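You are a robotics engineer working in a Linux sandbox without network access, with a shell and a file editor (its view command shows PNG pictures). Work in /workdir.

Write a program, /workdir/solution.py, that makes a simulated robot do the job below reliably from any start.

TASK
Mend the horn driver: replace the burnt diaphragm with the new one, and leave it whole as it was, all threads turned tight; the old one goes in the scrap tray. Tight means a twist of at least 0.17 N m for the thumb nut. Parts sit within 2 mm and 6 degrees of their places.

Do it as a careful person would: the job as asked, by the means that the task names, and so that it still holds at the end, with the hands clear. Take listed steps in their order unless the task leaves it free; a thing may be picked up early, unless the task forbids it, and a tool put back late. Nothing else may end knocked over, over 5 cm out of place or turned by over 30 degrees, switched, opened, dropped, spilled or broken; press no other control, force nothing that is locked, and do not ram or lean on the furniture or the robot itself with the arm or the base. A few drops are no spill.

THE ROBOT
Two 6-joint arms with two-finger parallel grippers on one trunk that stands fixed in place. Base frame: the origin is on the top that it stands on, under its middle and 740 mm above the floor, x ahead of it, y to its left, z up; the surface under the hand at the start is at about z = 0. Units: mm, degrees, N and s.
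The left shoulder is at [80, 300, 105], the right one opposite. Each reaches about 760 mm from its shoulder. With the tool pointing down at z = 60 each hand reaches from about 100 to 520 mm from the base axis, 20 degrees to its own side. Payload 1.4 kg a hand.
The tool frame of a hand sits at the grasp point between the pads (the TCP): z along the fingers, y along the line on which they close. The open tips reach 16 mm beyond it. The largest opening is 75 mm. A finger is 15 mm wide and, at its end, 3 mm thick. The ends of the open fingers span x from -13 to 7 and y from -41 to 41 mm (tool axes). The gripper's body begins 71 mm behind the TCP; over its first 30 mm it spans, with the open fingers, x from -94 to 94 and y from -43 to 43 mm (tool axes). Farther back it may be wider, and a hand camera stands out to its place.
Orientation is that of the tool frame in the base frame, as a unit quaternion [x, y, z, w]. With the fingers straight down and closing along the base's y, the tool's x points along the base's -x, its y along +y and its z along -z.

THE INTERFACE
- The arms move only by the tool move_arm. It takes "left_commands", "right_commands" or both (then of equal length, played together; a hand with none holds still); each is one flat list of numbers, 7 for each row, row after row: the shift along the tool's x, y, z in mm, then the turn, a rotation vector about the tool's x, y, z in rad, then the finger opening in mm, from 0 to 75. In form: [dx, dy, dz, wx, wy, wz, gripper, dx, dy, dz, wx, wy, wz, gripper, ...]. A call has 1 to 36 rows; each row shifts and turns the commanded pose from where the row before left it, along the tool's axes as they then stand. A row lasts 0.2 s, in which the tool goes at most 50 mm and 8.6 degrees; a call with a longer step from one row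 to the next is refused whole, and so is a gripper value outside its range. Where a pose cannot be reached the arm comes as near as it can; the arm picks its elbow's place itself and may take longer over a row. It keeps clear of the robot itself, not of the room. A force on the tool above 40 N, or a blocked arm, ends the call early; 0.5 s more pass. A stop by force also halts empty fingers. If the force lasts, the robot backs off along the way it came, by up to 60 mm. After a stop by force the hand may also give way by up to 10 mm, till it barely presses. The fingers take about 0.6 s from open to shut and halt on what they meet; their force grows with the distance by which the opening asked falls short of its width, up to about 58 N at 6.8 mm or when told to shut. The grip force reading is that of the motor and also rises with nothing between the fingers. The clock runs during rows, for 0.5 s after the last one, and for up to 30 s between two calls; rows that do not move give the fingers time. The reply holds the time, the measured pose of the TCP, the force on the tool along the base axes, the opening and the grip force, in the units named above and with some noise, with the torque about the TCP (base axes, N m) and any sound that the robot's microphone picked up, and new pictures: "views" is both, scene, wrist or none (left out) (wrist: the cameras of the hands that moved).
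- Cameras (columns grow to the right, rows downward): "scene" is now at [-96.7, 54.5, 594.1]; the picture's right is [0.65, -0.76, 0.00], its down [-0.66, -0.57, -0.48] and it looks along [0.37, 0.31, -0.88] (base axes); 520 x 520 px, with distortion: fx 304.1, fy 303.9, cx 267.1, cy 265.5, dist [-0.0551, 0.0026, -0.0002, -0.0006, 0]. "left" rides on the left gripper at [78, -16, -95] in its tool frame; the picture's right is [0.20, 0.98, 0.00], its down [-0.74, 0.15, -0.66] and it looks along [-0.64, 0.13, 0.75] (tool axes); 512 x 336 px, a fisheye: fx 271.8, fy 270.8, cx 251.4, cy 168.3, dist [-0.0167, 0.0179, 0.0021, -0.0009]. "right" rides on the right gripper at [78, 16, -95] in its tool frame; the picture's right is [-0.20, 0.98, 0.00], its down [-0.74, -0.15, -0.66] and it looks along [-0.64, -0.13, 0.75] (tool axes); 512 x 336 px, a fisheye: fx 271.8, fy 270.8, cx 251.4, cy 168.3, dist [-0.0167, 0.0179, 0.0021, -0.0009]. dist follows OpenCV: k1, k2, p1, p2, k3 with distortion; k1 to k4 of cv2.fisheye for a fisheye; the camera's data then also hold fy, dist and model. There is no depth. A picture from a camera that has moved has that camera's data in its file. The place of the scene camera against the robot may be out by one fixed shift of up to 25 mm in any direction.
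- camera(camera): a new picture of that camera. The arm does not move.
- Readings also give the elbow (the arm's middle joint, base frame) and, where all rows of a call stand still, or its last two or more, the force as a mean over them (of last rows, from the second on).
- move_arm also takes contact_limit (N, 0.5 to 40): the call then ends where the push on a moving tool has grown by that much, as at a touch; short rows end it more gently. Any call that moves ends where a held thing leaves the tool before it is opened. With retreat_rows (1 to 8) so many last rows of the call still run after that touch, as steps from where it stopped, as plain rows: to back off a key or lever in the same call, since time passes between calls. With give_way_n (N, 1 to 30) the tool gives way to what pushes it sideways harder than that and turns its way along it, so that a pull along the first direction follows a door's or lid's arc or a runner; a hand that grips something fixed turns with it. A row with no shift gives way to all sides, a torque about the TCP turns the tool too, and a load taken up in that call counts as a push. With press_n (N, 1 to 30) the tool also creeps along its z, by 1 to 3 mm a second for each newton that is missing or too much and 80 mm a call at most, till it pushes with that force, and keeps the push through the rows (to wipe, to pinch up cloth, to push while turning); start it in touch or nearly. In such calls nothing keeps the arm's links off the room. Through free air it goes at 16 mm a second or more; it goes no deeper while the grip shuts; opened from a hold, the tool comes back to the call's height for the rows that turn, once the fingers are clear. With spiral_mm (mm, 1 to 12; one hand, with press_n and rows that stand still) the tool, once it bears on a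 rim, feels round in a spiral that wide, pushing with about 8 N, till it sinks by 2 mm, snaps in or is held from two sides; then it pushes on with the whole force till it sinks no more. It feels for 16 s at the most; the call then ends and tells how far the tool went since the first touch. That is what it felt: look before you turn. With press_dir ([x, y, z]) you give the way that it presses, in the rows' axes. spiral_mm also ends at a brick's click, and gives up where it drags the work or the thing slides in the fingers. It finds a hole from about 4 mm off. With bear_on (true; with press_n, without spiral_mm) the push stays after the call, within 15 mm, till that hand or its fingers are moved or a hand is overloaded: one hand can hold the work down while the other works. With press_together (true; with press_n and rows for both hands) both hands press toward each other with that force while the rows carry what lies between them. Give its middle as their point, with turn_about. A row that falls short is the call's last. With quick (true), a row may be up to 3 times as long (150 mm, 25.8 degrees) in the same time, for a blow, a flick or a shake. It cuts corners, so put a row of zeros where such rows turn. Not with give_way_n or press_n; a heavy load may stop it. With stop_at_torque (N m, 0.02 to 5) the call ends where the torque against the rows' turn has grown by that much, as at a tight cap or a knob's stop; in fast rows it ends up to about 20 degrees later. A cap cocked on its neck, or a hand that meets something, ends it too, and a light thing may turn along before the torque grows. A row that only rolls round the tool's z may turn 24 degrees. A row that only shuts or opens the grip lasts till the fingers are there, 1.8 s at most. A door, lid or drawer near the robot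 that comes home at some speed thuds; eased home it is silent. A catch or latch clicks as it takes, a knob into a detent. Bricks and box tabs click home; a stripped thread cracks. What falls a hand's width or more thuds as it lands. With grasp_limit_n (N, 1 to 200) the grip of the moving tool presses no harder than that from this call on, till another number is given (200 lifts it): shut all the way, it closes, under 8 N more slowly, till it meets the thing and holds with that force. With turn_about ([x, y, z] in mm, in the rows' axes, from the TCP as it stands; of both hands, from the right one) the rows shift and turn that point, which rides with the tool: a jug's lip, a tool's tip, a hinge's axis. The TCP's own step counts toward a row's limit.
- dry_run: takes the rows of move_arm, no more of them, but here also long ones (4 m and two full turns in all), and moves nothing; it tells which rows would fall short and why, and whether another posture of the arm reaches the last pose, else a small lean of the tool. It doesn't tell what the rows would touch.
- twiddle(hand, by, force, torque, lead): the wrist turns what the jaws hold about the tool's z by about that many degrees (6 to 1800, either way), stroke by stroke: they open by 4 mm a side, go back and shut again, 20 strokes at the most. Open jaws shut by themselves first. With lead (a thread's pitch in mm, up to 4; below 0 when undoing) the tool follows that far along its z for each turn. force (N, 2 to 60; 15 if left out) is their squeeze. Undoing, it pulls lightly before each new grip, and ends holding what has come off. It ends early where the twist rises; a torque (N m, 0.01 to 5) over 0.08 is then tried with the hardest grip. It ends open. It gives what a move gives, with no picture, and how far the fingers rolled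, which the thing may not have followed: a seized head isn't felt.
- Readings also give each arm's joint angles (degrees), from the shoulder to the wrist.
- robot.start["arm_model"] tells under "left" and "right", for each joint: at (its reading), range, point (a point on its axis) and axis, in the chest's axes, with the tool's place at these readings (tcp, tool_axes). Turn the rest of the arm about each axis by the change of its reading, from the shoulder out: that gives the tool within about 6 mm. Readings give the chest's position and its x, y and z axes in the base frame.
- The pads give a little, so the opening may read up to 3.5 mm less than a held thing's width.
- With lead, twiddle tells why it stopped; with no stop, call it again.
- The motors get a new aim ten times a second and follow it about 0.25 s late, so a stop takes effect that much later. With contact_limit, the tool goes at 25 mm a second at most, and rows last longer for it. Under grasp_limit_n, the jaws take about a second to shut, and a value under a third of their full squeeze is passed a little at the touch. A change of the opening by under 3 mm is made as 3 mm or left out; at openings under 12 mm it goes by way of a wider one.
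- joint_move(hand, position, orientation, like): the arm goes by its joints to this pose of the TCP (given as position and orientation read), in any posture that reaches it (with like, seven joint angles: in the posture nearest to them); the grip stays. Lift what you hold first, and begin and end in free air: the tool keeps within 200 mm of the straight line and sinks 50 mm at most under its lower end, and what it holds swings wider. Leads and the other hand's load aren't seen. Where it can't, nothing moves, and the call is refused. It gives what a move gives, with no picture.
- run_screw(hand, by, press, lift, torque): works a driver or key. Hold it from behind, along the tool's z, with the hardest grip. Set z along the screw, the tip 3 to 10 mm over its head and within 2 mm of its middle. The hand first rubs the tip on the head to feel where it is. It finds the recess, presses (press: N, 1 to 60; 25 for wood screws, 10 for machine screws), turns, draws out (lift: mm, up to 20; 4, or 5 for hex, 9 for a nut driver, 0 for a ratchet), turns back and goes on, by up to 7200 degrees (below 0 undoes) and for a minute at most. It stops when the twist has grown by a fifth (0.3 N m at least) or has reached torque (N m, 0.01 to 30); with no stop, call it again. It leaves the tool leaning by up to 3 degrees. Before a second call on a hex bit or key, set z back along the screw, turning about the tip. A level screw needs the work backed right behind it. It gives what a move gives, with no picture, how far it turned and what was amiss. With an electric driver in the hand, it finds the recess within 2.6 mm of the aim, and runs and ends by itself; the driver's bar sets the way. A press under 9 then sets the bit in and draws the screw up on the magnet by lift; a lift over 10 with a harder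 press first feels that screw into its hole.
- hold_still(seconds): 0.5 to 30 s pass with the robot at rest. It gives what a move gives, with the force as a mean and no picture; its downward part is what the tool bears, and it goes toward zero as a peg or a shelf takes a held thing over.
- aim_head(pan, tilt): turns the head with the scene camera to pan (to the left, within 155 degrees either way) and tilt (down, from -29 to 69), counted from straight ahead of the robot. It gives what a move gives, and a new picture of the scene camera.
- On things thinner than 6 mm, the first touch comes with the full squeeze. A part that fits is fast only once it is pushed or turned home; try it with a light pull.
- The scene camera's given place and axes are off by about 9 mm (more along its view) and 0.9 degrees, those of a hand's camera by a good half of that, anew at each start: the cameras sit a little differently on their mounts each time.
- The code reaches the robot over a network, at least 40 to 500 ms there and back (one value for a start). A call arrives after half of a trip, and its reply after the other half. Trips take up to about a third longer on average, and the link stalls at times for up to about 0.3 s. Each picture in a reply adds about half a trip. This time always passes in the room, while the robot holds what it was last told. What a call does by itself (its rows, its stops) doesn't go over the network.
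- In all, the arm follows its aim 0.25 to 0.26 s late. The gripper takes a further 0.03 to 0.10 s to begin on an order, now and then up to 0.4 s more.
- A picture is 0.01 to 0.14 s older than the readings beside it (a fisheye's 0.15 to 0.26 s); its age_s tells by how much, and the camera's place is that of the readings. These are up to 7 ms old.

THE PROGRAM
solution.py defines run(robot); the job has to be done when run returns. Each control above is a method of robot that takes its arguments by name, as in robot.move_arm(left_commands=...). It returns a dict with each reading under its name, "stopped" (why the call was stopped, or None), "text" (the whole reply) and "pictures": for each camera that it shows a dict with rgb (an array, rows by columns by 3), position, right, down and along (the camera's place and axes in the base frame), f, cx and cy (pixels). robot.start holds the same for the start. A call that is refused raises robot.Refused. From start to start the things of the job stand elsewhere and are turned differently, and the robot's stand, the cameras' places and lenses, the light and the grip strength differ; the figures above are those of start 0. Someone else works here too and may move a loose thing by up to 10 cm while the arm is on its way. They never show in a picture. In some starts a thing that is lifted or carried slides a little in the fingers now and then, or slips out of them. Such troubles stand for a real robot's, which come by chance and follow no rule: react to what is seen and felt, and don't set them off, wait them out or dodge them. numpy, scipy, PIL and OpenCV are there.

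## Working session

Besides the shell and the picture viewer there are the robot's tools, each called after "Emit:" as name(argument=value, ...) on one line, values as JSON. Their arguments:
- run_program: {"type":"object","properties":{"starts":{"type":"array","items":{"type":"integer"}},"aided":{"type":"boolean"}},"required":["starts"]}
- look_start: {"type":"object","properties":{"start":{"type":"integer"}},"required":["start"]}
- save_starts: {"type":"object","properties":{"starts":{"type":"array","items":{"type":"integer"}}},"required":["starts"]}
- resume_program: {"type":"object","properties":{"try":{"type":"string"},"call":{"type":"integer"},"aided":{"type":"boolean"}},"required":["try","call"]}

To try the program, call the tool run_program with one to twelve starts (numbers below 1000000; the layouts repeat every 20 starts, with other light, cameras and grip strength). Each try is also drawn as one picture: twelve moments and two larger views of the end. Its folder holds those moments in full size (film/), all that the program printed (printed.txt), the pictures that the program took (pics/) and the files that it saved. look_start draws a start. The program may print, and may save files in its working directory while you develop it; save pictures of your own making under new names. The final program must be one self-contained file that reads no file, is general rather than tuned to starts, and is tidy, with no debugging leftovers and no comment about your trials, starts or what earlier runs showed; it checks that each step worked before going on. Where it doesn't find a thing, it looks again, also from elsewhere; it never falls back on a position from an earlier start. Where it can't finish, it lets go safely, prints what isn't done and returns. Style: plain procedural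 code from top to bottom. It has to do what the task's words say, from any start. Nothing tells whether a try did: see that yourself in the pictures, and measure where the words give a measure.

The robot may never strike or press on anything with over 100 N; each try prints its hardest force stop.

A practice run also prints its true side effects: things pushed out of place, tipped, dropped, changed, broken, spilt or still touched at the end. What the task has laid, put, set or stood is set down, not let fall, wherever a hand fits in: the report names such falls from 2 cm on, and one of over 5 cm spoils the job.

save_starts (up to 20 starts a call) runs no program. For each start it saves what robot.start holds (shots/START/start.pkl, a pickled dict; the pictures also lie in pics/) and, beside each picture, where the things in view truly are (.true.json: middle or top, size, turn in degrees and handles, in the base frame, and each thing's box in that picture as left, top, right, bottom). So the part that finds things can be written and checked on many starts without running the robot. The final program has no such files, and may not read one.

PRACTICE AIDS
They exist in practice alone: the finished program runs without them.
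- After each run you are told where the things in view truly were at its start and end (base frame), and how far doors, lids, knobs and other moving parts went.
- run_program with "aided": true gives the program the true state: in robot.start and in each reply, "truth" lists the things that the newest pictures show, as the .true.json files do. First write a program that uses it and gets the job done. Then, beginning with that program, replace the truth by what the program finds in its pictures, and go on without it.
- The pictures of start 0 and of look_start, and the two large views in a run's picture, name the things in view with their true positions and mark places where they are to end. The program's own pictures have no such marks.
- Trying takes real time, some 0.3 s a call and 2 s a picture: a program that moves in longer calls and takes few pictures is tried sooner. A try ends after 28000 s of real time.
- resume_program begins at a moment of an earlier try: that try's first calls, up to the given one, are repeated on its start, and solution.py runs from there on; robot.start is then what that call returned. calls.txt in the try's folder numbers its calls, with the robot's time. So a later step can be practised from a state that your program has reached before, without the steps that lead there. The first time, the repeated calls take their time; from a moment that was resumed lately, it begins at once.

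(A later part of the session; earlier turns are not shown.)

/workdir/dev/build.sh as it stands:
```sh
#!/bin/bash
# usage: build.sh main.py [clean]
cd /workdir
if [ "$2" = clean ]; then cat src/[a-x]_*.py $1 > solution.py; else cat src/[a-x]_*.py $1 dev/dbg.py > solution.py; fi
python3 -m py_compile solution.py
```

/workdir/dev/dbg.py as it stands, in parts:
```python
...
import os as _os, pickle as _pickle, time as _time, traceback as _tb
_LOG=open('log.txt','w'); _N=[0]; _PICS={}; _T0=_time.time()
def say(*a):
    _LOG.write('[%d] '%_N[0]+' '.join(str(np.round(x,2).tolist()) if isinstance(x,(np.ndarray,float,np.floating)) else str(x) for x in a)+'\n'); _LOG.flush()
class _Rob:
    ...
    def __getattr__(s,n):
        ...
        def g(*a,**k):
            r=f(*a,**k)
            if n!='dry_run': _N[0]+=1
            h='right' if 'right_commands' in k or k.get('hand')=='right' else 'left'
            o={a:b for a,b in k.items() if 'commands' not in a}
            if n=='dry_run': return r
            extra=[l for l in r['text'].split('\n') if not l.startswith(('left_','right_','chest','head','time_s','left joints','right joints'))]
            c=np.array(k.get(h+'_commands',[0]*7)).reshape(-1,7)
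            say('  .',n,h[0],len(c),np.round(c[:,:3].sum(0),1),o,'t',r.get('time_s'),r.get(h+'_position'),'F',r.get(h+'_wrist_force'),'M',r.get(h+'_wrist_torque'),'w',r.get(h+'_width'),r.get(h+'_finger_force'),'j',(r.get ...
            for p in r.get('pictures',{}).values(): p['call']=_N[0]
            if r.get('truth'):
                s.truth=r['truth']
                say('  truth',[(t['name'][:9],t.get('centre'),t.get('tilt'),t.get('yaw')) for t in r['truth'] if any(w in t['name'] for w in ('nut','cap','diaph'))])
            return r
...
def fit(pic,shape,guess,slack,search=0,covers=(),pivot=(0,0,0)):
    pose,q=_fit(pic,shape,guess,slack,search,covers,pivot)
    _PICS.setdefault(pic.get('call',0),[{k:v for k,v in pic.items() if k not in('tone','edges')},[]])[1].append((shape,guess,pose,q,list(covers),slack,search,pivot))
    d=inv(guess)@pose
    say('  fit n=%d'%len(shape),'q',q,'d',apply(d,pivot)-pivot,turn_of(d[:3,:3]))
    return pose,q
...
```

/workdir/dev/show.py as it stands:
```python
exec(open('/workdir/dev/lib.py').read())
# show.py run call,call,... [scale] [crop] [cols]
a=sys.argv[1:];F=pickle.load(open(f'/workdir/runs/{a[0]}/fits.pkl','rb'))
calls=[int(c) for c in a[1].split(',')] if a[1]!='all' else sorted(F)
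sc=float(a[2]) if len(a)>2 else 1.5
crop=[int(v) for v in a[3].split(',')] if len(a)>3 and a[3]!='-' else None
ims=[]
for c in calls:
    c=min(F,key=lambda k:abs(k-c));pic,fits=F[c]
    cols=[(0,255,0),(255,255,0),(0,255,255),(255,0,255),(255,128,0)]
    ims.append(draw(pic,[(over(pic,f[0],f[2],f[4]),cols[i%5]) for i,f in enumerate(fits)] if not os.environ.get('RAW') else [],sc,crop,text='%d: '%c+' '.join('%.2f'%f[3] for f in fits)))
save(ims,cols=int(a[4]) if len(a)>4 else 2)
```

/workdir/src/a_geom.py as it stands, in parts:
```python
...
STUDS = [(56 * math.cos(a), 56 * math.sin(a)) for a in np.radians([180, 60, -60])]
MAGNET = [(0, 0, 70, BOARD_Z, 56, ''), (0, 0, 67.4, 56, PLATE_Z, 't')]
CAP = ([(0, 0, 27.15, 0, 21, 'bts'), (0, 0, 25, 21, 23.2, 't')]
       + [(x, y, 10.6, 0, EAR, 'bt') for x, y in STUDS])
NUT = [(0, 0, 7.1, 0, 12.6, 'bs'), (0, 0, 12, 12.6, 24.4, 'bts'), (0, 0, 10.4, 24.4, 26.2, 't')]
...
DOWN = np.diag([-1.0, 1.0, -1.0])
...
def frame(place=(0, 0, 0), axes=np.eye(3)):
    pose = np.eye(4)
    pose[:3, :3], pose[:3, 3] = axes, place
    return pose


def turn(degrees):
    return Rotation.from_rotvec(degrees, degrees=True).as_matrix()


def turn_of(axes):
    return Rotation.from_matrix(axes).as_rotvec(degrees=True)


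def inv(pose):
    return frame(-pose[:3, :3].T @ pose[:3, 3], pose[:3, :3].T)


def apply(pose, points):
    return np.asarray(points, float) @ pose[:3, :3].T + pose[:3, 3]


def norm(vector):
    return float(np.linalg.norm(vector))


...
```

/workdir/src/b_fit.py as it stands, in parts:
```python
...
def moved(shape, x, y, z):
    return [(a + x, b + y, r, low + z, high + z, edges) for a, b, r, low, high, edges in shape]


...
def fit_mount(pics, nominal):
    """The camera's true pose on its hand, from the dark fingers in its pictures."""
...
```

```bash
cd /workdir; cat runs/006_start4/log.txt | cut -c1-420 | grep -v truth | tail -75
```

```text
[34]   . move_arm l 2 [0.8, -0.3, 0.8] {} t 38.0 [228.2, 307.0, 101.4] F [1.1, 0.3, 0.8] M [0.02, -0.01, 0.01] w 40.0 0.0 j [72.3, -5.9]  
[35]   . move_arm l 2 [0.7, -0.3, 1.6] {} t 39.0 [227.9, 306.1, 101.4] F [0.1, 0.2, 0.6] M [0.0, 0.02, -0.03] w 40.0 0.1 j [72.3, -5.7]  
[36]   . move_arm l 2 [0.5, 0.7, 1.6] {} t 40.0 [227.5, 306.5, 100.9] F [-0.2, 0.3, 1.4] M [0.02, 0.0, 0.02] w 40.0 0.0 j [72.3, -5.7]  
[37]   . move_arm l 2 [0.0, 0.3, 1.1] {} t 41.1 [227.6, 306.9, 100.3] F [0.6, -0.8, 0.6] M [0.01, 0.01, 0.0] w 40.0 0.1 j [72.2, -5.8]  
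[38]   . move_arm l 1 [0.0, 0.0, 0.0] {'views': 'wrist'} t 41.9 [227.5, 306.9, 100.3] F [-0.8, 1.4, 0.0] M [-0.01, 0.02, 0.01] w 40.0 0.1 j [72.2, -5.8]  
[38]   fit n=16 q 0.64 d [0.45, 0.65, -0.17] [0.05, -0.18, 0.05]
[38] look [-56.35, -0.52, 98.81] [-0.03, -0.09, 0.02] 0.64
[39]   . move_arm l 2 [-0.3, 0.5, 0.8] {} t 43.1 [227.5, 307.1, 99.5] F [-0.3, -0.8, 0.9] M [-0.02, 0.0, 0.04] w 40.0 0.1 j [72.2, -6.0]  
[40]   . move_arm l 1 [0.0, 0.0, 0.0] {'views': 'wrist'} t 44.0 [227.4, 307.1, 99.5] F [-0.4, 0.6, 0.5] M [-0.02, 0.02, 0.01] w 40.0 0.2 j [72.2, -6.0]  
[40]   fit n=16 q 0.65 d [-0.07, 0.16, 0.07] [0.03, 0.06, 0.18]
[40] look [-56.4, -0.29, 97.88] [-0.07, 0.19, -0.28] 0.65
[41]   . move_arm l 4 [0.0, 0.0, 0.0] {'grasp_limit_n': 20} t 46.8 [227.9, 307.1, 98.4] F [-0.1, -0.3, 0.9] M [0.13, 0.03, -0.01] w 23.2 15.7 j [72.1, -6.1]  
[42]   . move_arm l 1 [0.0, 0.0, 0.0] {'views': 'wrist'} t 47.6 [227.8, 307.3, 98.4] F [1.7, -0.6, 2.1] M [0.09, 0.01, -0.02] w 23.2 16.1 j [72.1, -6.1]  
[42]   fit n=16 q 0.72 d [0.01, 0.25, 0.08] [-0.43, -0.06, 0.13]
[42] look [-56.0, -0.34, 96.76] [0.23, 0.59, -0.53] 0.72
[43]   . twiddle l 1 [0, 0, 0] {'hand': 'left', 'by': -180, 'force': 20, 'lead': -1.5} t 102.9 [229.0, 306.6, 102.5] F [-0.9, -0.6, 0.5] M [0.01, -0.01, -0.01] w 75.0 0.1 j [72.7, -1.1]  fingers rolled: -180.0 | strokes: 4
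[43] right_position: [396.3, -296.0, 124.2]
right_orientation: [0.002, 1.0, 0.003, -0.01]
right_wrist_force: [-0.6, -0.5, 0.0]
right_mean force: [-0.13, 0.09, 0.02]
right_wrist_torque: [-0.03, -0.02, -0.02]
right_width: 75.0
right_finger_force: 0.1
right_joint angles: [0.4, 25.5, 0.0, 73.6, 82.0, 89.6, 0.6]
right_elbow: [194.0, -299.0, 342.9]
chest position: [0.0, 0.1, 105.0]
chest axes: [[1.0, 0.0, 0.0], [0.0, 1.0, 0.0], [0.0, 0.0, 1.0]]
head pan, tilt: [42.3, 46.1]
fingers rolled: -180.0
strokes: 4
[44]   . move_arm l 1 [0.0, 0.0, 0.0] {'views': 'wrist'} t 103.7 [229.0, 306.6, 102.5] F [-0.2, 0.6, 0.2] M [0.0, 0.01, -0.01] w 75.0 0.0 j [72.7, -1.1]  
[44]   fit n=13 q 0.62 d [-0.38, -0.88, -0.15] [0.42, -0.0, -0.25]
[44] look [-54.41, -0.25, 101.01] [0.8, 0.1, 4.9] 0.62
[44]   fit n=3 q 0.83 d [-0.89, -0.54, 1.05] [-0.34, 0.08, 0.0]
[44] nut [-0.89, -0.54, 75.05]
[45]   . twiddle l 1 [0, 0, 0] {'hand': 'left', 'by': -180, 'force': 20, 'lead': -1.5} t 185.3 [216.3, 299.3, 103.0] F [-0.5, 0.6, 0.9] M [0.02, 0.04, 0.02] w 74.9 0.0 j [78.9, 92.0]  fingers rolled: -173.0 | strokes: 4
[45] 
[46]   . move_arm l 1 [0.0, 0.0, 0.0] {'views': 'wrist'} t 186.1 [216.3, 299.3, 103.0] F [-0.9, 0.7, 0.0] M [0.0, 0.01, 0.0] w 74.9 0.1 j [78.9, 92.0]  
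[46]   fit n=13 q 0.78 d [-1.71, -6.93, -1.21] [-0.19, 0.03, 0.16]
[46] look [-65.42, -0.51, 102.68] [1.24, 1.16, 112.18] 0.78
[46]   fit n=3 q 0.78 d [0.42, -0.54, 0.28] [-0.5, -0.31, -0.0]
[46] nut [0.42, -0.54, 74.28]
[47]   . twiddle l 1 [0, 0, 0] {'hand': 'left', 'by': -180, 'force': 20, 'lead': -1.5} t 229.3 [218.3, 294.4, 103.8] F [-2.1, 0.2, 2.7] M [0.04, -0.1, 0.05] w 74.8 0.0 j [80.2, 99.7]  fingers rolled: -180.0 | strokes: 2
[47] 
[48]   . move_arm l 1 [0.0, 0.0, 0.0] {'views': 'wrist'} t 230.1 [218.3, 294.4, 103.8] F [-1.5, -0.5, 1.1] M [0.09, -0.1, 0.02] w 74.8 0.1 j [80.2, 99.7]  
[48]   fit n=13 q 0.78 d [0.54, -0.16, 0.0] [0.02, -0.13, -0.06]
[48] look [-63.9, -5.31, 103.63] [1.11, 3.76, 119.43] 0.78
[48]   fit n=3 q 0.8 d [0.36, -0.22, 0.34] [-0.51, -0.46, -0.0]
[48] nut [0.36, -0.22, 74.34]
[49]   . twiddle l 1 [0, 0, 0] {'hand': 'left', 'by': -180, 'force': 20, 'lead': -1.5} t 289.0 [232.1, 307.0, 107.5] F [0.7, 0.2, 0.1] M [-0.01, -0.01, -0.02] w 74.8 0.0 j [74.4, -51.0]  fingers rolled: -180.0 | strokes: 3
[49] 
[50]   . move_arm l 1 [0.0, 0.0, 0.0] {'views': 'wrist'} t 289.8 [232.1, 307.0, 107.5] F [0.8, -0.4, 0.4] M [0.02, 0.03, 0.02] w 74.8 0.1 j [74.4, -51.0]  
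[50]   fit n=13 q 0.69 d [6.11, 7.72, 1.92] [0.46, -0.11, -0.01]
[50] look [-56.17, -0.25, 105.52] [-0.02, -0.66, -55.06] 0.69
[50]   fit n=3 q 0.81 d [-0.15, 0.24, 0.53] [0.31, 0.72, 0.0]
[50] nut [-0.15, 0.24, 74.53]
[51]   . twiddle l 1 [0, 0, 0] {'hand': 'left', 'by': -180, 'force': 20, 'lead': -1.5} t 318.1 [232.4, 306.4, 108.0] F [0.4, -0.5, -0.2] M [0.0, -0.03, -0.04] w 36.1 0.1 j [74.0, -52.9]  fingers rolled: -180.0 | strokes: 3
[51] 
[52]   . move_arm l 1 [0.0, 0.0, 0.0] {'views': 'wrist'} t 318.9 [232.4, 306.4, 108.0] F [-0.6, 0.4, -0.5] M [-0.02, 0.01, -0.03] w 36.1 0.1 j [74.0, -52.9]  
[52]   fit n=13 q 0.76 d [0.57, -0.35, -0.0] [-0.06, -0.31, -0.01]
[52] look [-56.3, -0.53, 106.33] [0.55, -1.05, -57.81] 0.76
[52]   fit n=3 q 0.74 d [-0.45, 0.37, 1.64] [0.05, 0.86, 0.0]
[52] nut [-0.45, 0.37, 75.64]
[53]   . twiddle l 1 [0, 0, 0] {'hand': 'left', 'by': -180, 'force': 20, 'lead': -1.5} t 350.6 [231.9, 307.6, 107.7] F [0.1, 0.4, 0.0] M [0.01, -0.01, 0.0] w 56.3 0.1 j [73.8, -55.6]  fingers rolled: -180.0 | strokes: 3
[53] 
[54]   . move_arm l 1 [0.0, 0.0, 0.0] {'views': 'wrist'} t 351.4 [231.9, 307.6, 107.7] F [0.5, 0.3, 0.3] M [-0.01, 0.01, -0.02] w 56.3 0.0 j [73.8, -55.6]  
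[54]   fit n=13 q 0.71 d [0.1, 0.42, 0.01] [0.11, -0.09, 0.2]
[54] look [-56.85, 0.49, 106.11] [0.94, -1.37, -60.89] 0.71
[54]   fit n=3 q 0.79 d [-0.43, 0.25, 1.83] [0.48, 0.95, -0.0]
[54] nut [-0.43, 0.25, 75.83]
[55]   . move_arm l 2 [0.2, 0.4, -20.0] {} t 352.8 [230.8, 307.9, 125.5] F [-1.3, 0.3, -1.4] M [0.02, -0.03, -0.01] w 56.3 0.1 j [78.1, -55.5]  
[56]   . move_arm l 1 [0.0, 0.0, 0.0] {'views': 'wrist'} t 353.6 [230.9, 307.9, 125.6] F [-1.3, -0.6, -1.5] M [0.02, 0.01, -0.02] w 56.3 0.0 j [78.1, -55.5]  
[56]   fit n=7 q 0.68 d [-0.21, 0.09, -0.33] [-0.08, 0.21, -0.09]
[56] look [-57.8, 0.55, 124.14] [0.99, -1.16, -60.81] 0.68
[56] real time 483.77
```

```bash
cd /workdir; grep -v truth runs/006_start4/log.txt | head -42 | sed 's/move_arm l//; s/ M \[[^]]*\]//; s/ w [0-9. ]* j.*//' | cut -c1-130; grep truth runs/006_start4/log.txt | tail -9 | python3 -c "
import sys,re
for l in sys.stdin: print(l[:5],re.findall(r\"'thumb nut', \[22.*?\)\",l))"; python3 dev/show.py 006_start4 42,46,50,54 2.5 110,20,400,220
```

```text
[1]   .  3 [11.6, -0.9, -24.4] {} t 1.2 [383.8, 295.1, 139.1] F [-0.4, -0.3, -0.4]
[2]   .  6 [113.8, 9.8, 0.6] {} t 3.0 [272.1, 303.6, 142.4] F [2.2, -0.7, 1.3]
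[3]   .  4 [0.0, 0.0, 0.0] {} t 4.4 [272.1, 303.6, 142.4] F [1.3, 0.7, 0.8]
[4]   .  1 [0.0, 0.0, 0.0] {'views': 'wrist'} t 5.4 [272.0, 303.6, 142.4] F [2.1, 0.0, 0.7]
[5]   .  4 [0.0, 0.0, 0.0] {} t 7.1 [271.9, 304.0, 142.3] F [1.6, 0.3, 0.4]
[6]   .  1 [0.0, 0.0, 0.0] {'views': 'wrist'} t 7.9 [271.9, 304.0, 142.3] F [1.4, -0.1, 0.7]
[6] True [76.09, -18.74, -89.85]
[7]   .  1 [0.0, 0.0, 0.0] {'views': 'wrist'} t 8.8 [271.9, 304.0, 142.3] F [2.0, 0.3, 1.3]
[7]   fit n=16 q 0.78 d [-2.42, 2.27, 0.84] [1.02, 1.33, -5.53]
[7] look [-11.79, -3.26, 141.26] [-0.64, -2.11, 5.65] 0.78
[8]   .  4 [0.0, 0.0, 0.0] {} t 10.9 [271.8, 303.6, 142.3] F [0.5, 0.5, 0.1]
[9]   .  3 [44.3, 2.4, 19.1] {} t 12.1 [228.6, 307.2, 125.5] F [1.2, -0.4, 1.3]
[10]   .  2 [0.9, -0.1, 2.5] {} t 13.1 [226.5, 307.4, 122.9] F [1.3, 0.4, 0.0]
[11]   .  2 [-1.2, -0.0, -0.2] {} t 14.2 [226.5, 307.5, 123.0] F [-0.1, 0.4, 0.6]
[12]   .  2 [-1.2, -0.1, -0.1] {} t 15.2 [228.0, 307.5, 122.8] F [0.2, 0.2, 0.3]
[13]   .  1 [0.0, 0.0, 0.0] {'views': 'wrist'} t 16.0 [228.1, 307.5, 122.7] F [1.2, -0.3, 0.5]
[13]   fit n=16 q 0.7 d [-0.15, -0.53, 0.57] [-0.08, -0.05, -0.09]
[13] look [-55.4, 0.62, 121.14] [0.34, -0.24, -0.22] 0.7
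[14]   .  2 [0.5, -0.7, -0.9] {} t 17.2 [228.0, 307.6, 122.7] F [0.2, -0.1, 0.4]
[15]   .  2 [0.4, -0.7, -0.9] {} t 18.3 [227.8, 307.2, 122.8] F [-0.1, 0.6, 0.2]
[16]   .  2 [0.3, -0.3, -0.8] {} t 19.3 [226.6, 307.3, 122.9] F [-0.9, 0.1, -0.8]
[17]   .  2 [-0.9, -0.3, -0.7] {} t 20.3 [226.7, 307.4, 122.9] F [0.1, -0.8, -0.5]
[18]   .  2 [-0.8, -0.4, -0.7] {} t 21.3 [227.2, 307.1, 124.0] F [-1.3, 0.5, -1.4]
[19]   .  2 [-0.3, -0.2, 0.4] {} t 22.3 [227.5, 306.8, 123.9] F [-0.4, 1.6, -0.1]
[20]   .  1 [0.0, 0.0, 0.0] {'views': 'wrist'} t 23.2 [227.5, 306.8, 124.0] F [-0.5, -0.1, 0.7]
[20]   fit n=16 q 0.7 d [0.17, -0.51, -0.09] [-0.24, 0.03, -0.12]
[20] look [-56.2, 0.13, 122.5] [0.23, -0.05, 0.13] 0.7
[21]   .  2 [-0.8, -0.5, 24.5] {} t 24.5 [229.8, 306.0, 103.5] F [0.3, 0.3, 0.3]
[22]   .  2 [2.1, 0.4, 4.0] {} t 25.6 [227.4, 306.8, 99.4] F [0.3, -0.2, 0.4]
[23]   .  1 [0.0, 0.0, 0.0] {'views': 'wrist'} t 26.4 [227.4, 306.8, 99.4] F [0.5, -1.1, 0.6]
[23]   fit n=16 q 0.62 d [0.27, 0.96, -0.41] [-0.05, 0.28, 0.13]
[23] look [-56.67, -0.72, 98.03] [0.05, -0.35, -0.12] 0.62
[24]   .  2 [-0.6, 0.8, 0.0] {} t 27.7 [227.7, 306.8, 99.2] F [-0.1, 0.1, -0.3]
[25]   .  2 [-0.3, 0.8, -0.2] {} t 28.7 [227.2, 307.5, 97.0] F [-0.8, -1.1, 0.0]
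[26]   .  2 [-0.8, 0.1, -2.4] {} t 29.7 [227.0, 307.6, 97.0] F [-0.6, -0.8, 0.1]
[27]   .  2 [-1.0, 0.0, -2.4] {} t 30.8 [228.1, 307.7, 98.5] F [0.0, -0.4, -1.0]
[28]   .  2 [0.0, -0.2, -0.9] {} t 31.8 [228.1, 307.1, 99.0] F [-0.6, 0.5, -0.9]
[29]   .  2 [0.1, 0.4, -0.4] {} t 32.8 [228.2, 307.1, 99.1] F [-0.3, 0.0, -0.4]
[30]   .  1 [0.0, 0.0, 0.0] {'views': 'wrist'} t 33.6 [228.2, 307.1, 99.1] F [0.4, 0.4, -0.6]
[30]   fit n=16 q 0.64 d [-0.66, -0.87, 0.32] [0.02, 0.15, -0.19]
[30] look [-55.26, 0.27, 97.26] [0.01, -0.04, 0.18] 0.64
[31]   .  2 [0.7, -0.3, -0.7] {} t 34.9 [227.9, 307.0, 100.4] F [-0.2, -0.6, -1.7]
[48]  ["'thumb nut', [229.0, 305.0, 87.0], 0, 68.0)"]
[49]  ["'thumb nut', [229.0, 305.0, 88.0], 0, -116.0)"]
[50]  ["'thumb nut', [229.0, 305.0, 88.0], 0, -116.0)"]
[51]  ["'thumb nut', [229.0, 305.0, 88.0], 0, 61.0)"]
[52]  ["'thumb nut', [229.0, 305.0, 88.0], 0, 61.0)"]
[53]  ["'thumb nut', [229.0, 305.0, 89.0], 0, -123.0)"]
[54]  ["'thumb nut', [229.0, 305.0, 89.0], 0, -123.0)"]
[55]  ["'thumb nut', [229.0, 305.0, 89.0], 0, -123.0)"]
[56]  ["'thumb nut', [229.0, 305.0, 89.0], 0, -123.0)"]
```

View /workdir/pics/a.png

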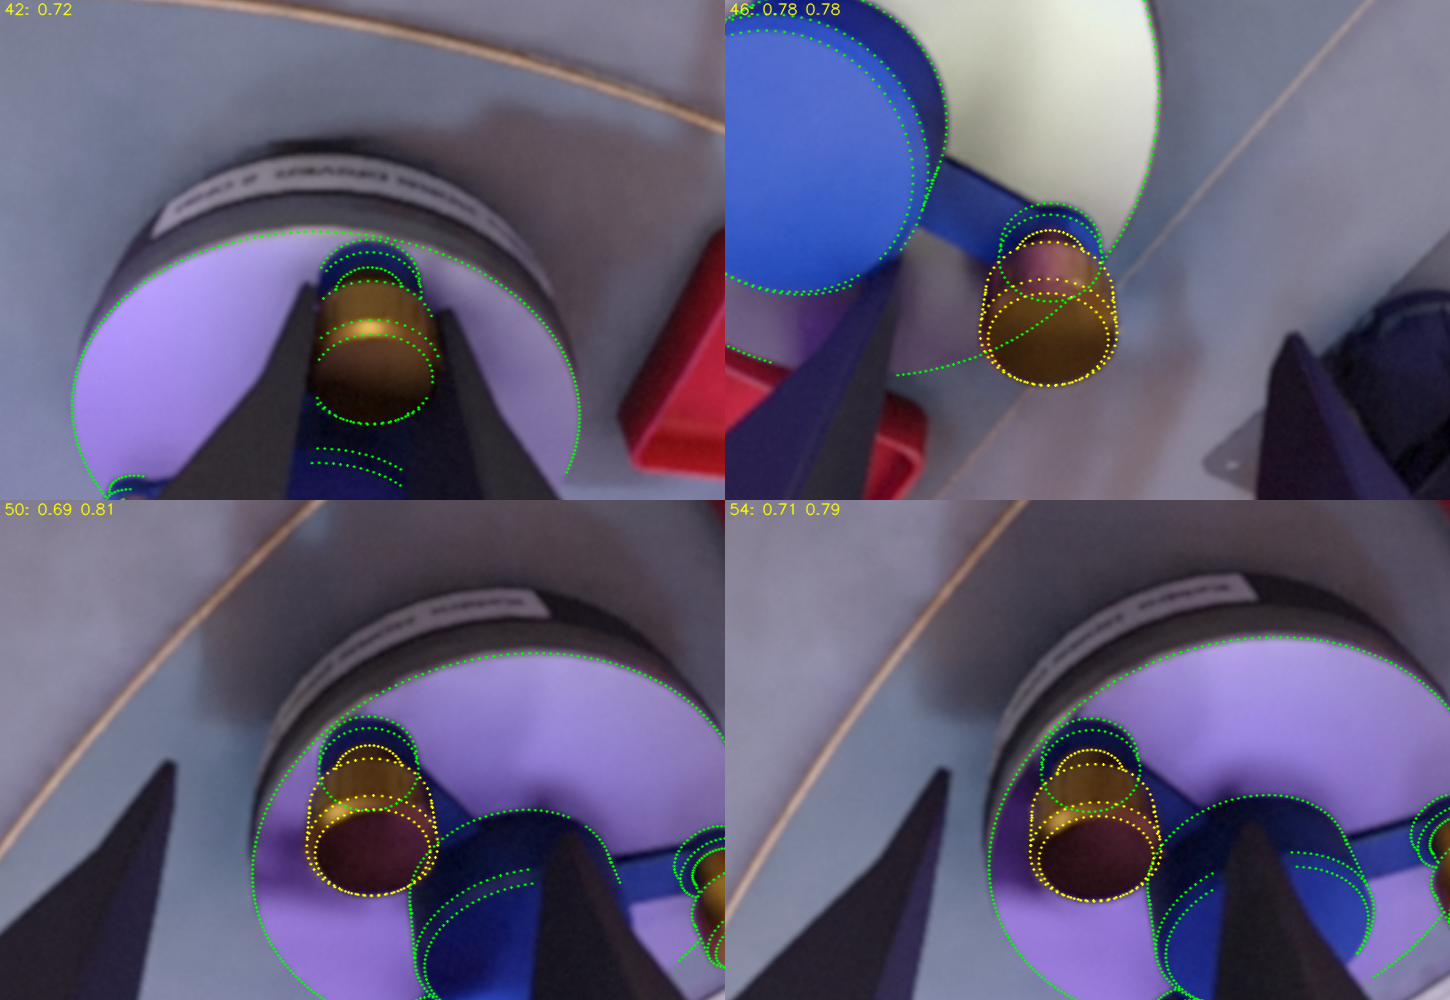

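```bash
cd /workdir; cat > src/c_arm.py <<'EOF'
# ---------------------------------------------------------------- one arm
# An arm is a dict. Its true pose is the read one plus an error that is learnt from its camera:
# steady offsets of the joints and of the room, and a rest that holds until the next picture.

def new_arm(robot, name):
    side = 1 if name == 'left' else -1
    axes = np.array([[0.2031 * side, 0.9791, 0], [-0.7383, 0.1532 * side, -0.6569], [-0.6432, 0.1334 * side, 0.754]])
    mount = frame([78, -16 * side, -95.5], Rotation.from_matrix(axes.T).as_matrix())
    spread = np.array([1.5, 1, 1, 1, 2, 2, 4, 15, 15, 3, 4.0])
    return {'robot': robot, 'name': name, 'reply': robot.start, 'grip': 75.0, 'nominal': mount, 'mount': mount,
            'model': {key: np.array(value, float) for key, value in robot.start['arm_model'][name].items()},
            'chest': frame(robot.start['chest position'], np.array(robot.start['chest axes'], float).T),
            'offsets': np.zeros(11), 'doubt': np.diag(spread ** 2), 'rest': np.zeros(6), 'held': None}


def reading(arm, what):
    return np.array(arm['reply'][arm['name'] + '_' + what], float)


def read_pose(arm):
    return frame(reading(arm, 'position'), Rotation.from_quat(reading(arm, 'orientation')).as_matrix())


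def chain(arm, angles):
    """The tool's pose at these joint angles, and how a degree of each joint shifts and turns it."""
    model, link, joints = arm['model'], arm['chest'], []
    for point, axis, change in zip(model['point'], model['axis'], angles - model['at']):
        joints.append((apply(link, point), link[:3, :3] @ axis))
        axes = turn(axis * change)
        link = link @ frame(point - axes @ point, axes)
    pose = link @ frame(model['tcp'], model['tool_axes'].T)
    points, axes = np.array(joints).transpose(1, 0, 2)
    return pose, np.c_[np.radians(np.cross(axes, pose[:3, 3] - points)), axes].T


def difference(pose, goal):
    return np.r_[goal[:3, 3] - pose[:3, 3], turn_of(goal[:3, :3] @ pose[:3, :3].T)]


def displaced(pose, by):
    return frame(pose[:3, 3] + by[:3], turn(by[3:]) @ pose[:3, :3])


def joints_for(arm, goal, angles):
    for _ in range(12):
        pose, slopes = chain(arm, angles)
        step = np.linalg.solve(slopes.T @ slopes + 1e-3 * np.eye(7), slopes.T @ difference(pose, goal))
        angles = angles + step / max(1.0, np.abs(step).max() / 25)
        if np.abs(step).max() < 0.3:
            break
    return angles


def error_slopes(arm, angles):
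    pose, slopes = chain(arm, angles)
    return np.c_[slopes, np.eye(6)[:, :3], np.r_[np.radians(np.cross([0, 0, 1], pose[:3, 3])), 0, 0, 1]]


def error_at(arm, angles):
    return error_slopes(arm, angles) @ arm['offsets'] + arm['rest']


def tool(arm):
    return displaced(read_pose(arm), error_at(arm, reading(arm, 'joint angles')))


def camera(arm):
    return tool(arm) @ arm['mount']


def learn(arm, true):
    """Take in a measured true pose of the tool."""
    slopes, doubt = error_slopes(arm, reading(arm, 'joint angles')), arm['doubt']
    error = difference(read_pose(arm), true)
    gain = doubt @ slopes.T @ np.linalg.inv(slopes @ doubt @ slopes.T + np.diag([4, 4, 4, 0.5, 0.5, 0.8]))
    arm['offsets'] = arm['offsets'] + gain @ (error - slopes @ arm['offsets'])
    arm['doubt'] = doubt - gain @ slopes @ doubt
    arm['rest'] = error - slopes @ arm['offsets']


def upright(place, yaw):
    return frame(place, turn([0, 0, yaw]) @ DOWN)


def yaw_of(pose):
    return math.degrees(math.atan2(-pose[0, 1], pose[1, 1]))


def heading(arm, place):
    """The yaw at which the wrist is in the middle of its range over this place."""
    way = np.asarray(place)[:2] - apply(arm['chest'], arm['model']['point'][0])[:2]
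    return math.degrees(math.atan2(way[1], way[0]))


def line(start, goal, step=25.0, angle=7.0):
    by = difference(start, goal)
    count = max(1, math.ceil(max(norm(by[:3]) / step, norm(by[3:]) / angle)))
    return [displaced(start, by * k / count) for k in range(1, count + 1)]


def rows_along(arm, poses, grips=None):
    """Rows that take the tool from where it is through these true poses."""
    last, angles, rows = read_pose(arm), reading(arm, 'joint angles'), []
    for pose, grip in zip(poses, grips or [arm['grip']] * len(poses)):
        angles = joints_for(arm, displaced(pose, -error_at(arm, angles)), angles)
        aim = displaced(pose, -error_at(arm, angles))
        step, last = inv(last) @ aim, aim
        rows.append([*step[:3, 3], *np.radians(turn_of(step[:3, :3])), grip])
    return rows


def still(arm, count):
    return [[0, 0, 0, 0, 0, 0, arm['grip']]] * count


def play(arm, rows, **options):
    for first in range(0, len(rows), 36):
        flat = [float(value) for row in rows[first:first + 36] for value in row]
        arm['reply'] = arm['robot'].move_arm(**{arm['name'] + '_commands': flat}, **options)
        if arm['reply']['stopped']:
            break
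    return arm['reply']['stopped']


def gap(pose, goal):
    by = difference(pose, goal)
    return norm(by[:3]), norm(by[3:])


def move(arm, goal, within=3.0, step=25.0, tries=6):
    """Go to goal, and make up for the soft joints until the readings are within so many mm of it."""
    for _ in range(tries):
        if play(arm, rows_along(arm, line(tool(arm), goal, step))):
            return False
        distance, angle = gap(tool(arm), goal)
        if distance <= within and angle <= max(within, 1.5):
            return True
    return False


def set_grip(arm, opening, **options):
    arm['grip'] = float(opening)
    play(arm, still(arm, 2), **options)
    return float(reading(arm, 'width'))


def picture(arm):
    shot = arm['robot'].camera(camera=arm['name'])
    if arm['name'] + '_position' in shot:
        arm['reply'] = shot
    return dict(shot['pictures'][arm['name']], mount=arm['mount'], width=float(reading(arm, 'width')))


def calibrate(arm):
    """Find where the camera sits against the fingers."""
    pics = []
    for opening in (75, 45):
        set_grip(arm, opening)
        pics.append(picture(arm))
    mount, share = fit_mount(pics, arm['nominal'])
    if share > 0.6:
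        arm['mount'] = mount
    return share > 0.6


EOF
cat > dev/e1.py <<'EOF'
def look(arm,D,shape,search=0,covers=()):
    pic=picture(arm)
    pose,q=fit(pic,shape,inv(camera(arm))@D,[8,8,8,3,3,3] if search>20 else [3,3,3,1,1,1],search,covers,pivot=(0,0,80))
    if q>.45: learn(arm,D@inv(pose)@inv(arm['mount']))
    say('look',tool(arm)[:3,3]-D[:3,3],turn_of(tool(arm)[:3,:3]@DOWN@turn([0,0,-yaw_of(tool(arm))])),yaw_of(tool(arm)),q,'rest',arm['rest'])
    return pic
def run(robot):
    T={t['name']:t for t in robot.start['truth']}
    c=np.array(T['horn driver magnet']['centre']);c[2]=0;D=frame(c)
    arm=new_arm(robot,'left');y=heading(arm,c)
    say(chain(arm,reading(arm,'joint angles')+0)[0],read_pose(arm))
    move(arm,upright([385,295,145],0),8);move(arm,upright(c+[-15,0,140],y),5)
    say(calibrate(arm),arm['mount'][:3,3])
    full=MAGNET+moved(CAP,0,0,68)+sum((moved(NUT,x,y_,73) for x,y_ in STUDS),[])
    rest=MAGNET+moved(CAP,0,0,68)+sum((moved(NUT,x,y_,73) for x,y_ in STUDS[1:]),[])
    look(arm,D,full,45)
    set_grip(arm,36)
    s=c+[*STUDS[0],0];y=heading(arm,s)
    for a in (90,0,-90):
        move(arm,upright(s+[0,0,122],y+a),3);look(arm,D,full,15)
    say(arm['offsets'])
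    say(robot.dry_run(left_commands=[0,0,22,0,0,0,36]+[0,0,0,0,0,-math.radians(10),36]*21)['text'][:400])
    move(arm,upright(s+[0,0,122],y-90),1.5)
    h=0
    for i in range(18):
        move(arm,upright(s+[0,0,100+h],y-90),1.5,tries=3)
        set_grip(arm,21)
        rate=15 if i%2 else 22.5
        up=[upright(s+[0,0,100+h+a/360],y-90+a) for a in np.arange(rate,181,rate)]
        play(arm,rows_along(arm,[frame(tool(arm)[:3,3]-s-[0,0,100+h])@p for p in up]),quick=True)
        h+=.5
        if i>=5:
            z0=tool(arm)[2,3];play(arm,[[0,0,-6,0,0,0,21]]);say('pull',tool(arm)[2,3]-z0)
        pic=look(arm,D,rest,12,[(NUT,inv(camera(arm))@frame(s+[0,0,73+h]))])
        C=camera(arm);p,q=fit(pic,NUT,inv(C)@frame(s+[0,0,73+h]),[1,1,5,1,1,.01],10);say('nut',h,(C@p)[:3,3]-s)
        if i>=5:
            if (C@p)[2,3]>73+h+2.5: break
            play(arm,[[0,0,6,0,0,0,21]])
        set_grip(arm,36)
        back=[upright(s+[0,0,100+h],y+90-a) for a in np.arange(rate,181,rate)]
        play(arm,rows_along(arm,back),quick=True)
        say('back',tool(arm)[:3,3]-s)
        if i<3: look(arm,D,rest,12)
    move(arm,frame([0,0,15])@tool(arm));pic=look(arm,D,rest,12)
    move(arm,upright(s+[0,0,130],y));pic=look(arm,D,rest,12)
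EOF
python3 - <<'EOF'
s=open('/workdir/dev/dbg.py').read()
s=s.replace("""say('  truth',[(t['name'][:9],t.get('centre'),t.get('tilt'),t.get('yaw')) for t in r['truth'] if any(w in t['name'] for w in ('nut','cap','diaph'))])""",
"""now={'%s %d,%d,%d t%s y%d'%(t['name'][:7],*t['centre'],t.get('tilt'),t.get('yaw')) for t in r['truth'] if any(w in t['name'] for w in ('nut','cap','diaph'))}
                if now-_SEEN: say('  truth',sorted(now-_SEEN))
                _SEEN.clear(); _SEEN.update(now)""").replace("_PICS={};","_PICS={}; _SEEN=set();")
s=s.replace("say('  .',n,h[0],len(c),np.round(c[:,:3].sum(0),1),o,","h=k.get('camera',h) if k.get('camera')!='scene' else h\n            say('  .',n[:4],h[0],len(c),np.round(c[:,:3].sum(0),1),o or '',")
open('/workdir/dev/dbg.py','w').write(s)
EOF
dev/build.sh dev/e1.py
```

```text
(no output)
```

Emit:
run_program(starts=[4], aided=true)

```text
start 4: the program ran to its end; ended at 229 s after 175 calls; force stops 0; side effects: none; picture: runs/007_start4/film.png
truly, at the start (base frame, mm): new diaphragm middle [287.0, 85.0, 27.0], turned -7.0 degrees; driver back cap middle [271.0, 305.0, 80.0], turned -90.0 degrees; thumb nut middle [229.0, 305.0, 86.0], turned -90.0 degrees; thumb nut middle [313.0, 257.0, 86.0], turned -90.0 degrees; thumb nut middle [313.0, 353.0, 86.0], turned -90.0 degrees; scrap tray inside top [255.0, 460.0, 20.0], turned -90.0 degrees; yellow patch lead middle [370.0, -300.0, 3.0]; horn driver magnet middle [285.0, 305.0, 49.0], turned -90.0 degrees; yellow patch plug middle [413.0, -194.0, 7.0], turned 0.0 degrees; driver board middle [315.0, 210.0, 12.0], turned -90.0 degrees; yellow patch plug middle [327.0, -194.0, 7.0], turned 0.0 degrees; blue patch plug middle [288.0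, -194.0, 7.0], turned 0.0 degrees; blue patch lead middle [245.0, -300.0, 3.0]; driver leaflet middle [579.0, 446.0, 133.0], turned -90.0 degrees; scrap tray middle [255.0, 460.0, 29.0], turned -90.0 degrees; blue patch plug middle [202.0, -194.0, 7.0], turned 0.0 degrees
truly, at the end (base frame, mm): new diaphragm middle [287.0, 85.0, 27.0], turned -7.0 degrees; driver back cap middle [271.0, 305.0, 80.0], turned -90.0 degrees; thumb nut middle [228.0, 305.0, 92.0], turned 8.0 degrees; thumb nut middle [313.0, 257.0, 86.0], turned -90.0 degrees; thumb nut middle [313.0, 354.0, 86.0], turned -90.0 degrees; scrap tray inside top [255.0, 460.0, 20.0], turned -90.0 degrees; horn driver magnet middle [285.0, 305.0, 49.0], turned -90.0 degrees; yellow patch lead middle [370.0, -300.0, 3.0]; yellow patch plug middle [413.0, -194.0, 7.0], turned 0.0 degrees; yellow patch plug middle [327.0, -194.0, 7.0], turned 0.0 degrees; driver board middle [315.0, 210.0, 12.0], turned -90.0 degrees; blue patch plug middle [288.0, -194.0, 7.0], turned 0.0 degrees; scrap tray middle [255.0, 460.0, 29.0], turned -90.0 degrees; blue patch lead middle [245.0, -300.0, 3.0]; blue patch plug middle [202.0, -194.0, 7.0], turned 0.0 degrees; red patch plug middle [202.0, 614.0, 7.0], turned -180.0 degrees
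```

```bash
cd /workdir; L=runs/007_start4/log.txt; grep -v -e '  \. ' -e 'fit n' $L | cut -c1-200 | head -70; tail -1 $L
```

```text
[0] [[-1.0, -0.0, -0.01, 395.97], [-0.0, 1.0, -0.01, 295.31], [0.01, -0.01, -1.0, 120.5], [0.0, 0.0, 0.0, 1.0]] [[-1.0, -0.0, -0.01, 396.5], [0.0, 1.0, -0.01, 295.8], [0.01, -0.01, -1.0, 120.5], [0.0,
[1]   truth ['driver  271,305,80 t0 y-90', 'new dia 287,85,27 t0 y-7', 'thumb n 229,305,86 t0 y-90', 'thumb n 313,257,86 t0 y-90', 'thumb n 313,353,86 t0 y-90']
[6] True [76.1, -18.72, -89.9]
[7] look [-10.28, -3.84, 141.98] [-0.8, -2.09, 0.02] 6.95 0.78 rest [0.05, -0.07, -0.19, -0.09, -0.1, 0.18]
[10] look [-55.51, 4.41, 123.69] [-0.02, -0.82, -0.0] 90.61 0.77 rest [-0.28, 0.88, -0.21, -0.15, -0.05, -0.03]
[13] look [-57.09, -1.31, 121.9] [0.32, 0.26, 0.0] 2.23 0.71 rest [0.25, 0.24, -0.17, 0.15, 0.02, 0.24]
[16] look [-57.35, 0.09, 122.15] [0.2, -0.32, 0.0] -88.68 0.79 rest [-0.87, -0.57, -0.48, 0.21, 0.11, 0.16]
[16] [-0.02, 0.14, 0.0, -0.13, -1.28, -0.93, 4.83, -1.25, 1.26, -0.4, 0.73]
[16] every row is in reach
[23]   truth ['driver  271,305,79 t0 y-90']
[24]   truth ['driver  271,305,80 t0 y-90', 'thumb n 229,305,86 t0 y82', 'thumb n 313,354,86 t0 y-90']
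[25] look [-55.66, 1.17, 99.42] [0.02, 0.04, -0.0] 88.73 0.76 rest [-0.37, 0.96, -0.38, -0.03, -0.05, -1.29]
[25] nut 0.5 [0.15, -0.25, 73.2]
[27] back [1.42, 0.23, 101.15]
[28] look [-55.47, -1.7, 101.2] [-0.32, -0.52, -0.0] -83.65 0.78 rest [-0.88, -0.75, -0.29, 0.04, -0.06, 1.15]
[31]   truth ['thumb n 229,305,87 t0 y-100']
[32] look [-55.69, 0.59, 99.88] [-0.31, 0.0, -0.0] 88.39 0.76 rest [0.16, 0.4, -0.34, -0.25, 0.02, -0.63]
[32] nut 1.0 [0.09, -0.36, 73.77]
[34] back [1.21, 0.66, 101.44]
[35] look [-55.72, -0.2, 101.44] [0.57, -0.37, 0.0] -85.59 0.79 rest [-0.59, -0.38, -0.31, 0.14, -0.09, 0.66]
[38]   truth ['thumb n 229,305,87 t0 y79']
[39] look [-55.66, 0.57, 101.53] [-0.08, 0.21, 0.0] 88.5 0.77 rest [0.03, 0.77, -0.22, -0.04, 0.05, -1.34]
[39] nut 1.5 [0.2, -0.35, 74.25]
[41]   truth ['thumb n 229,305,87 t0 y78']
[41] back [0.02, -1.37, 101.35]
[42] look [-56.69, -2.38, 101.2] [-0.17, -0.18, -0.0] -84.63 0.79 rest [-0.55, -0.21, -0.33, 0.06, -0.06, 1.18]
[45]   truth ['thumb n 229,305,88 t0 y-102']
[46] look [-55.6, 1.78, 101.6] [0.22, 0.24, -0.0] 89.05 0.78 rest [0.16, 0.77, -0.42, -0.15, 0.03, -0.55]
[46] nut 2.0 [0.16, -0.43, 74.63]
[48]   truth ['thumb n 229,305,88 t0 y-103']
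[48] back [0.53, 0.54, 102.38]
[52]   truth ['thumb n 229,305,88 t0 y77']
[53] look [-55.7, 1.88, 101.83] [0.82, 0.34, -0.0] 91.07 0.76 rest [-0.23, 0.76, -0.35, -0.05, 0.2, 0.08]
[53] nut 2.5 [0.1, -0.35, 75.21]
[55]   truth ['thumb n 229,305,88 t0 y76']
[55] back [-0.71, -2.4, 104.05]
[59]   truth ['thumb n 229,305,89 t0 y-105']
[60]   truth ['thumb n 229,305,89 t0 y-104']
[60] pull 0.35
[61] look [-55.69, 2.12, 103.1] [0.59, 0.37, -0.0] 90.88 0.75 rest [0.33, 0.61, -0.36, 0.0, -0.1, 0.19]
[61] nut 3.0 [0.08, -0.39, 75.71]
[64]   truth ['thumb n 229,305,89 t0 y-105']
[64] back [2.15, -0.83, 102.69]
[67]   truth ['thumb n 229,305,89 t0 y74']
[68] pull 0.16
[69] look [-55.72, 1.31, 103.22] [0.25, -0.08, 0.0] 90.8 0.75 rest [0.8, 0.88, -0.5, -0.01, -0.22, 0.19]
[69] nut 3.5 [0.16, -0.39, 76.18]
[72]   truth ['thumb n 229,305,89 t0 y71']
[72] back [0.13, -1.16, 104.63]
[77]   truth ['thumb n 229,305,90 t0 y-109']
[78] pull 0.14
[79] look [-55.7, 2.21, 103.28] [1.06, 0.61, -0.01] 91.19 0.76 rest [0.37, 1.21, -0.27, -0.02, -0.14, 0.07]
[79] nut 4.0 [0.06, -0.42, 76.86]
[82] back [2.17, -1.91, 105.15]
[85]   truth ['thumb n 229,305,90 t0 y70']
[86]   truth ['thumb n 229,305,90 t0 y71']
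[86] pull 0.38
[87] look [-55.7, 2.39, 105.63] [1.04, 0.35, -0.0] 90.99 0.77 rest [0.41, 0.81, -0.34, 0.03, -0.15, 0.1]
[87] nut 4.5 [-0.03, -0.42, 77.21]
[90]   truth ['thumb n 229,305,90 t0 y68']
[90] back [-0.08, -2.71, 105.09]
[95]   truth ['thumb n 229,305,91 t0 y-113']
[96] pull 0.48
[97] look [-55.62, 1.11, 104.98] [-0.0, 0.71, -0.0] 91.2 0.77 rest [0.27, 0.29, -0.44, -0.04, -0.13, 0.08]
[97] nut 5.0 [0.03, -0.27, 77.63]
[100]   truth ['thumb n 229,305,91 t0 y-114']
[100] back [0.77, -0.36, 105.42]
[103]   truth ['thumb n 229,305,91 t0 y64']
[104]   truth ['thumb n 229,305,91 t0 y65']
[104] pull 0.08
[174] real time 321.56
```

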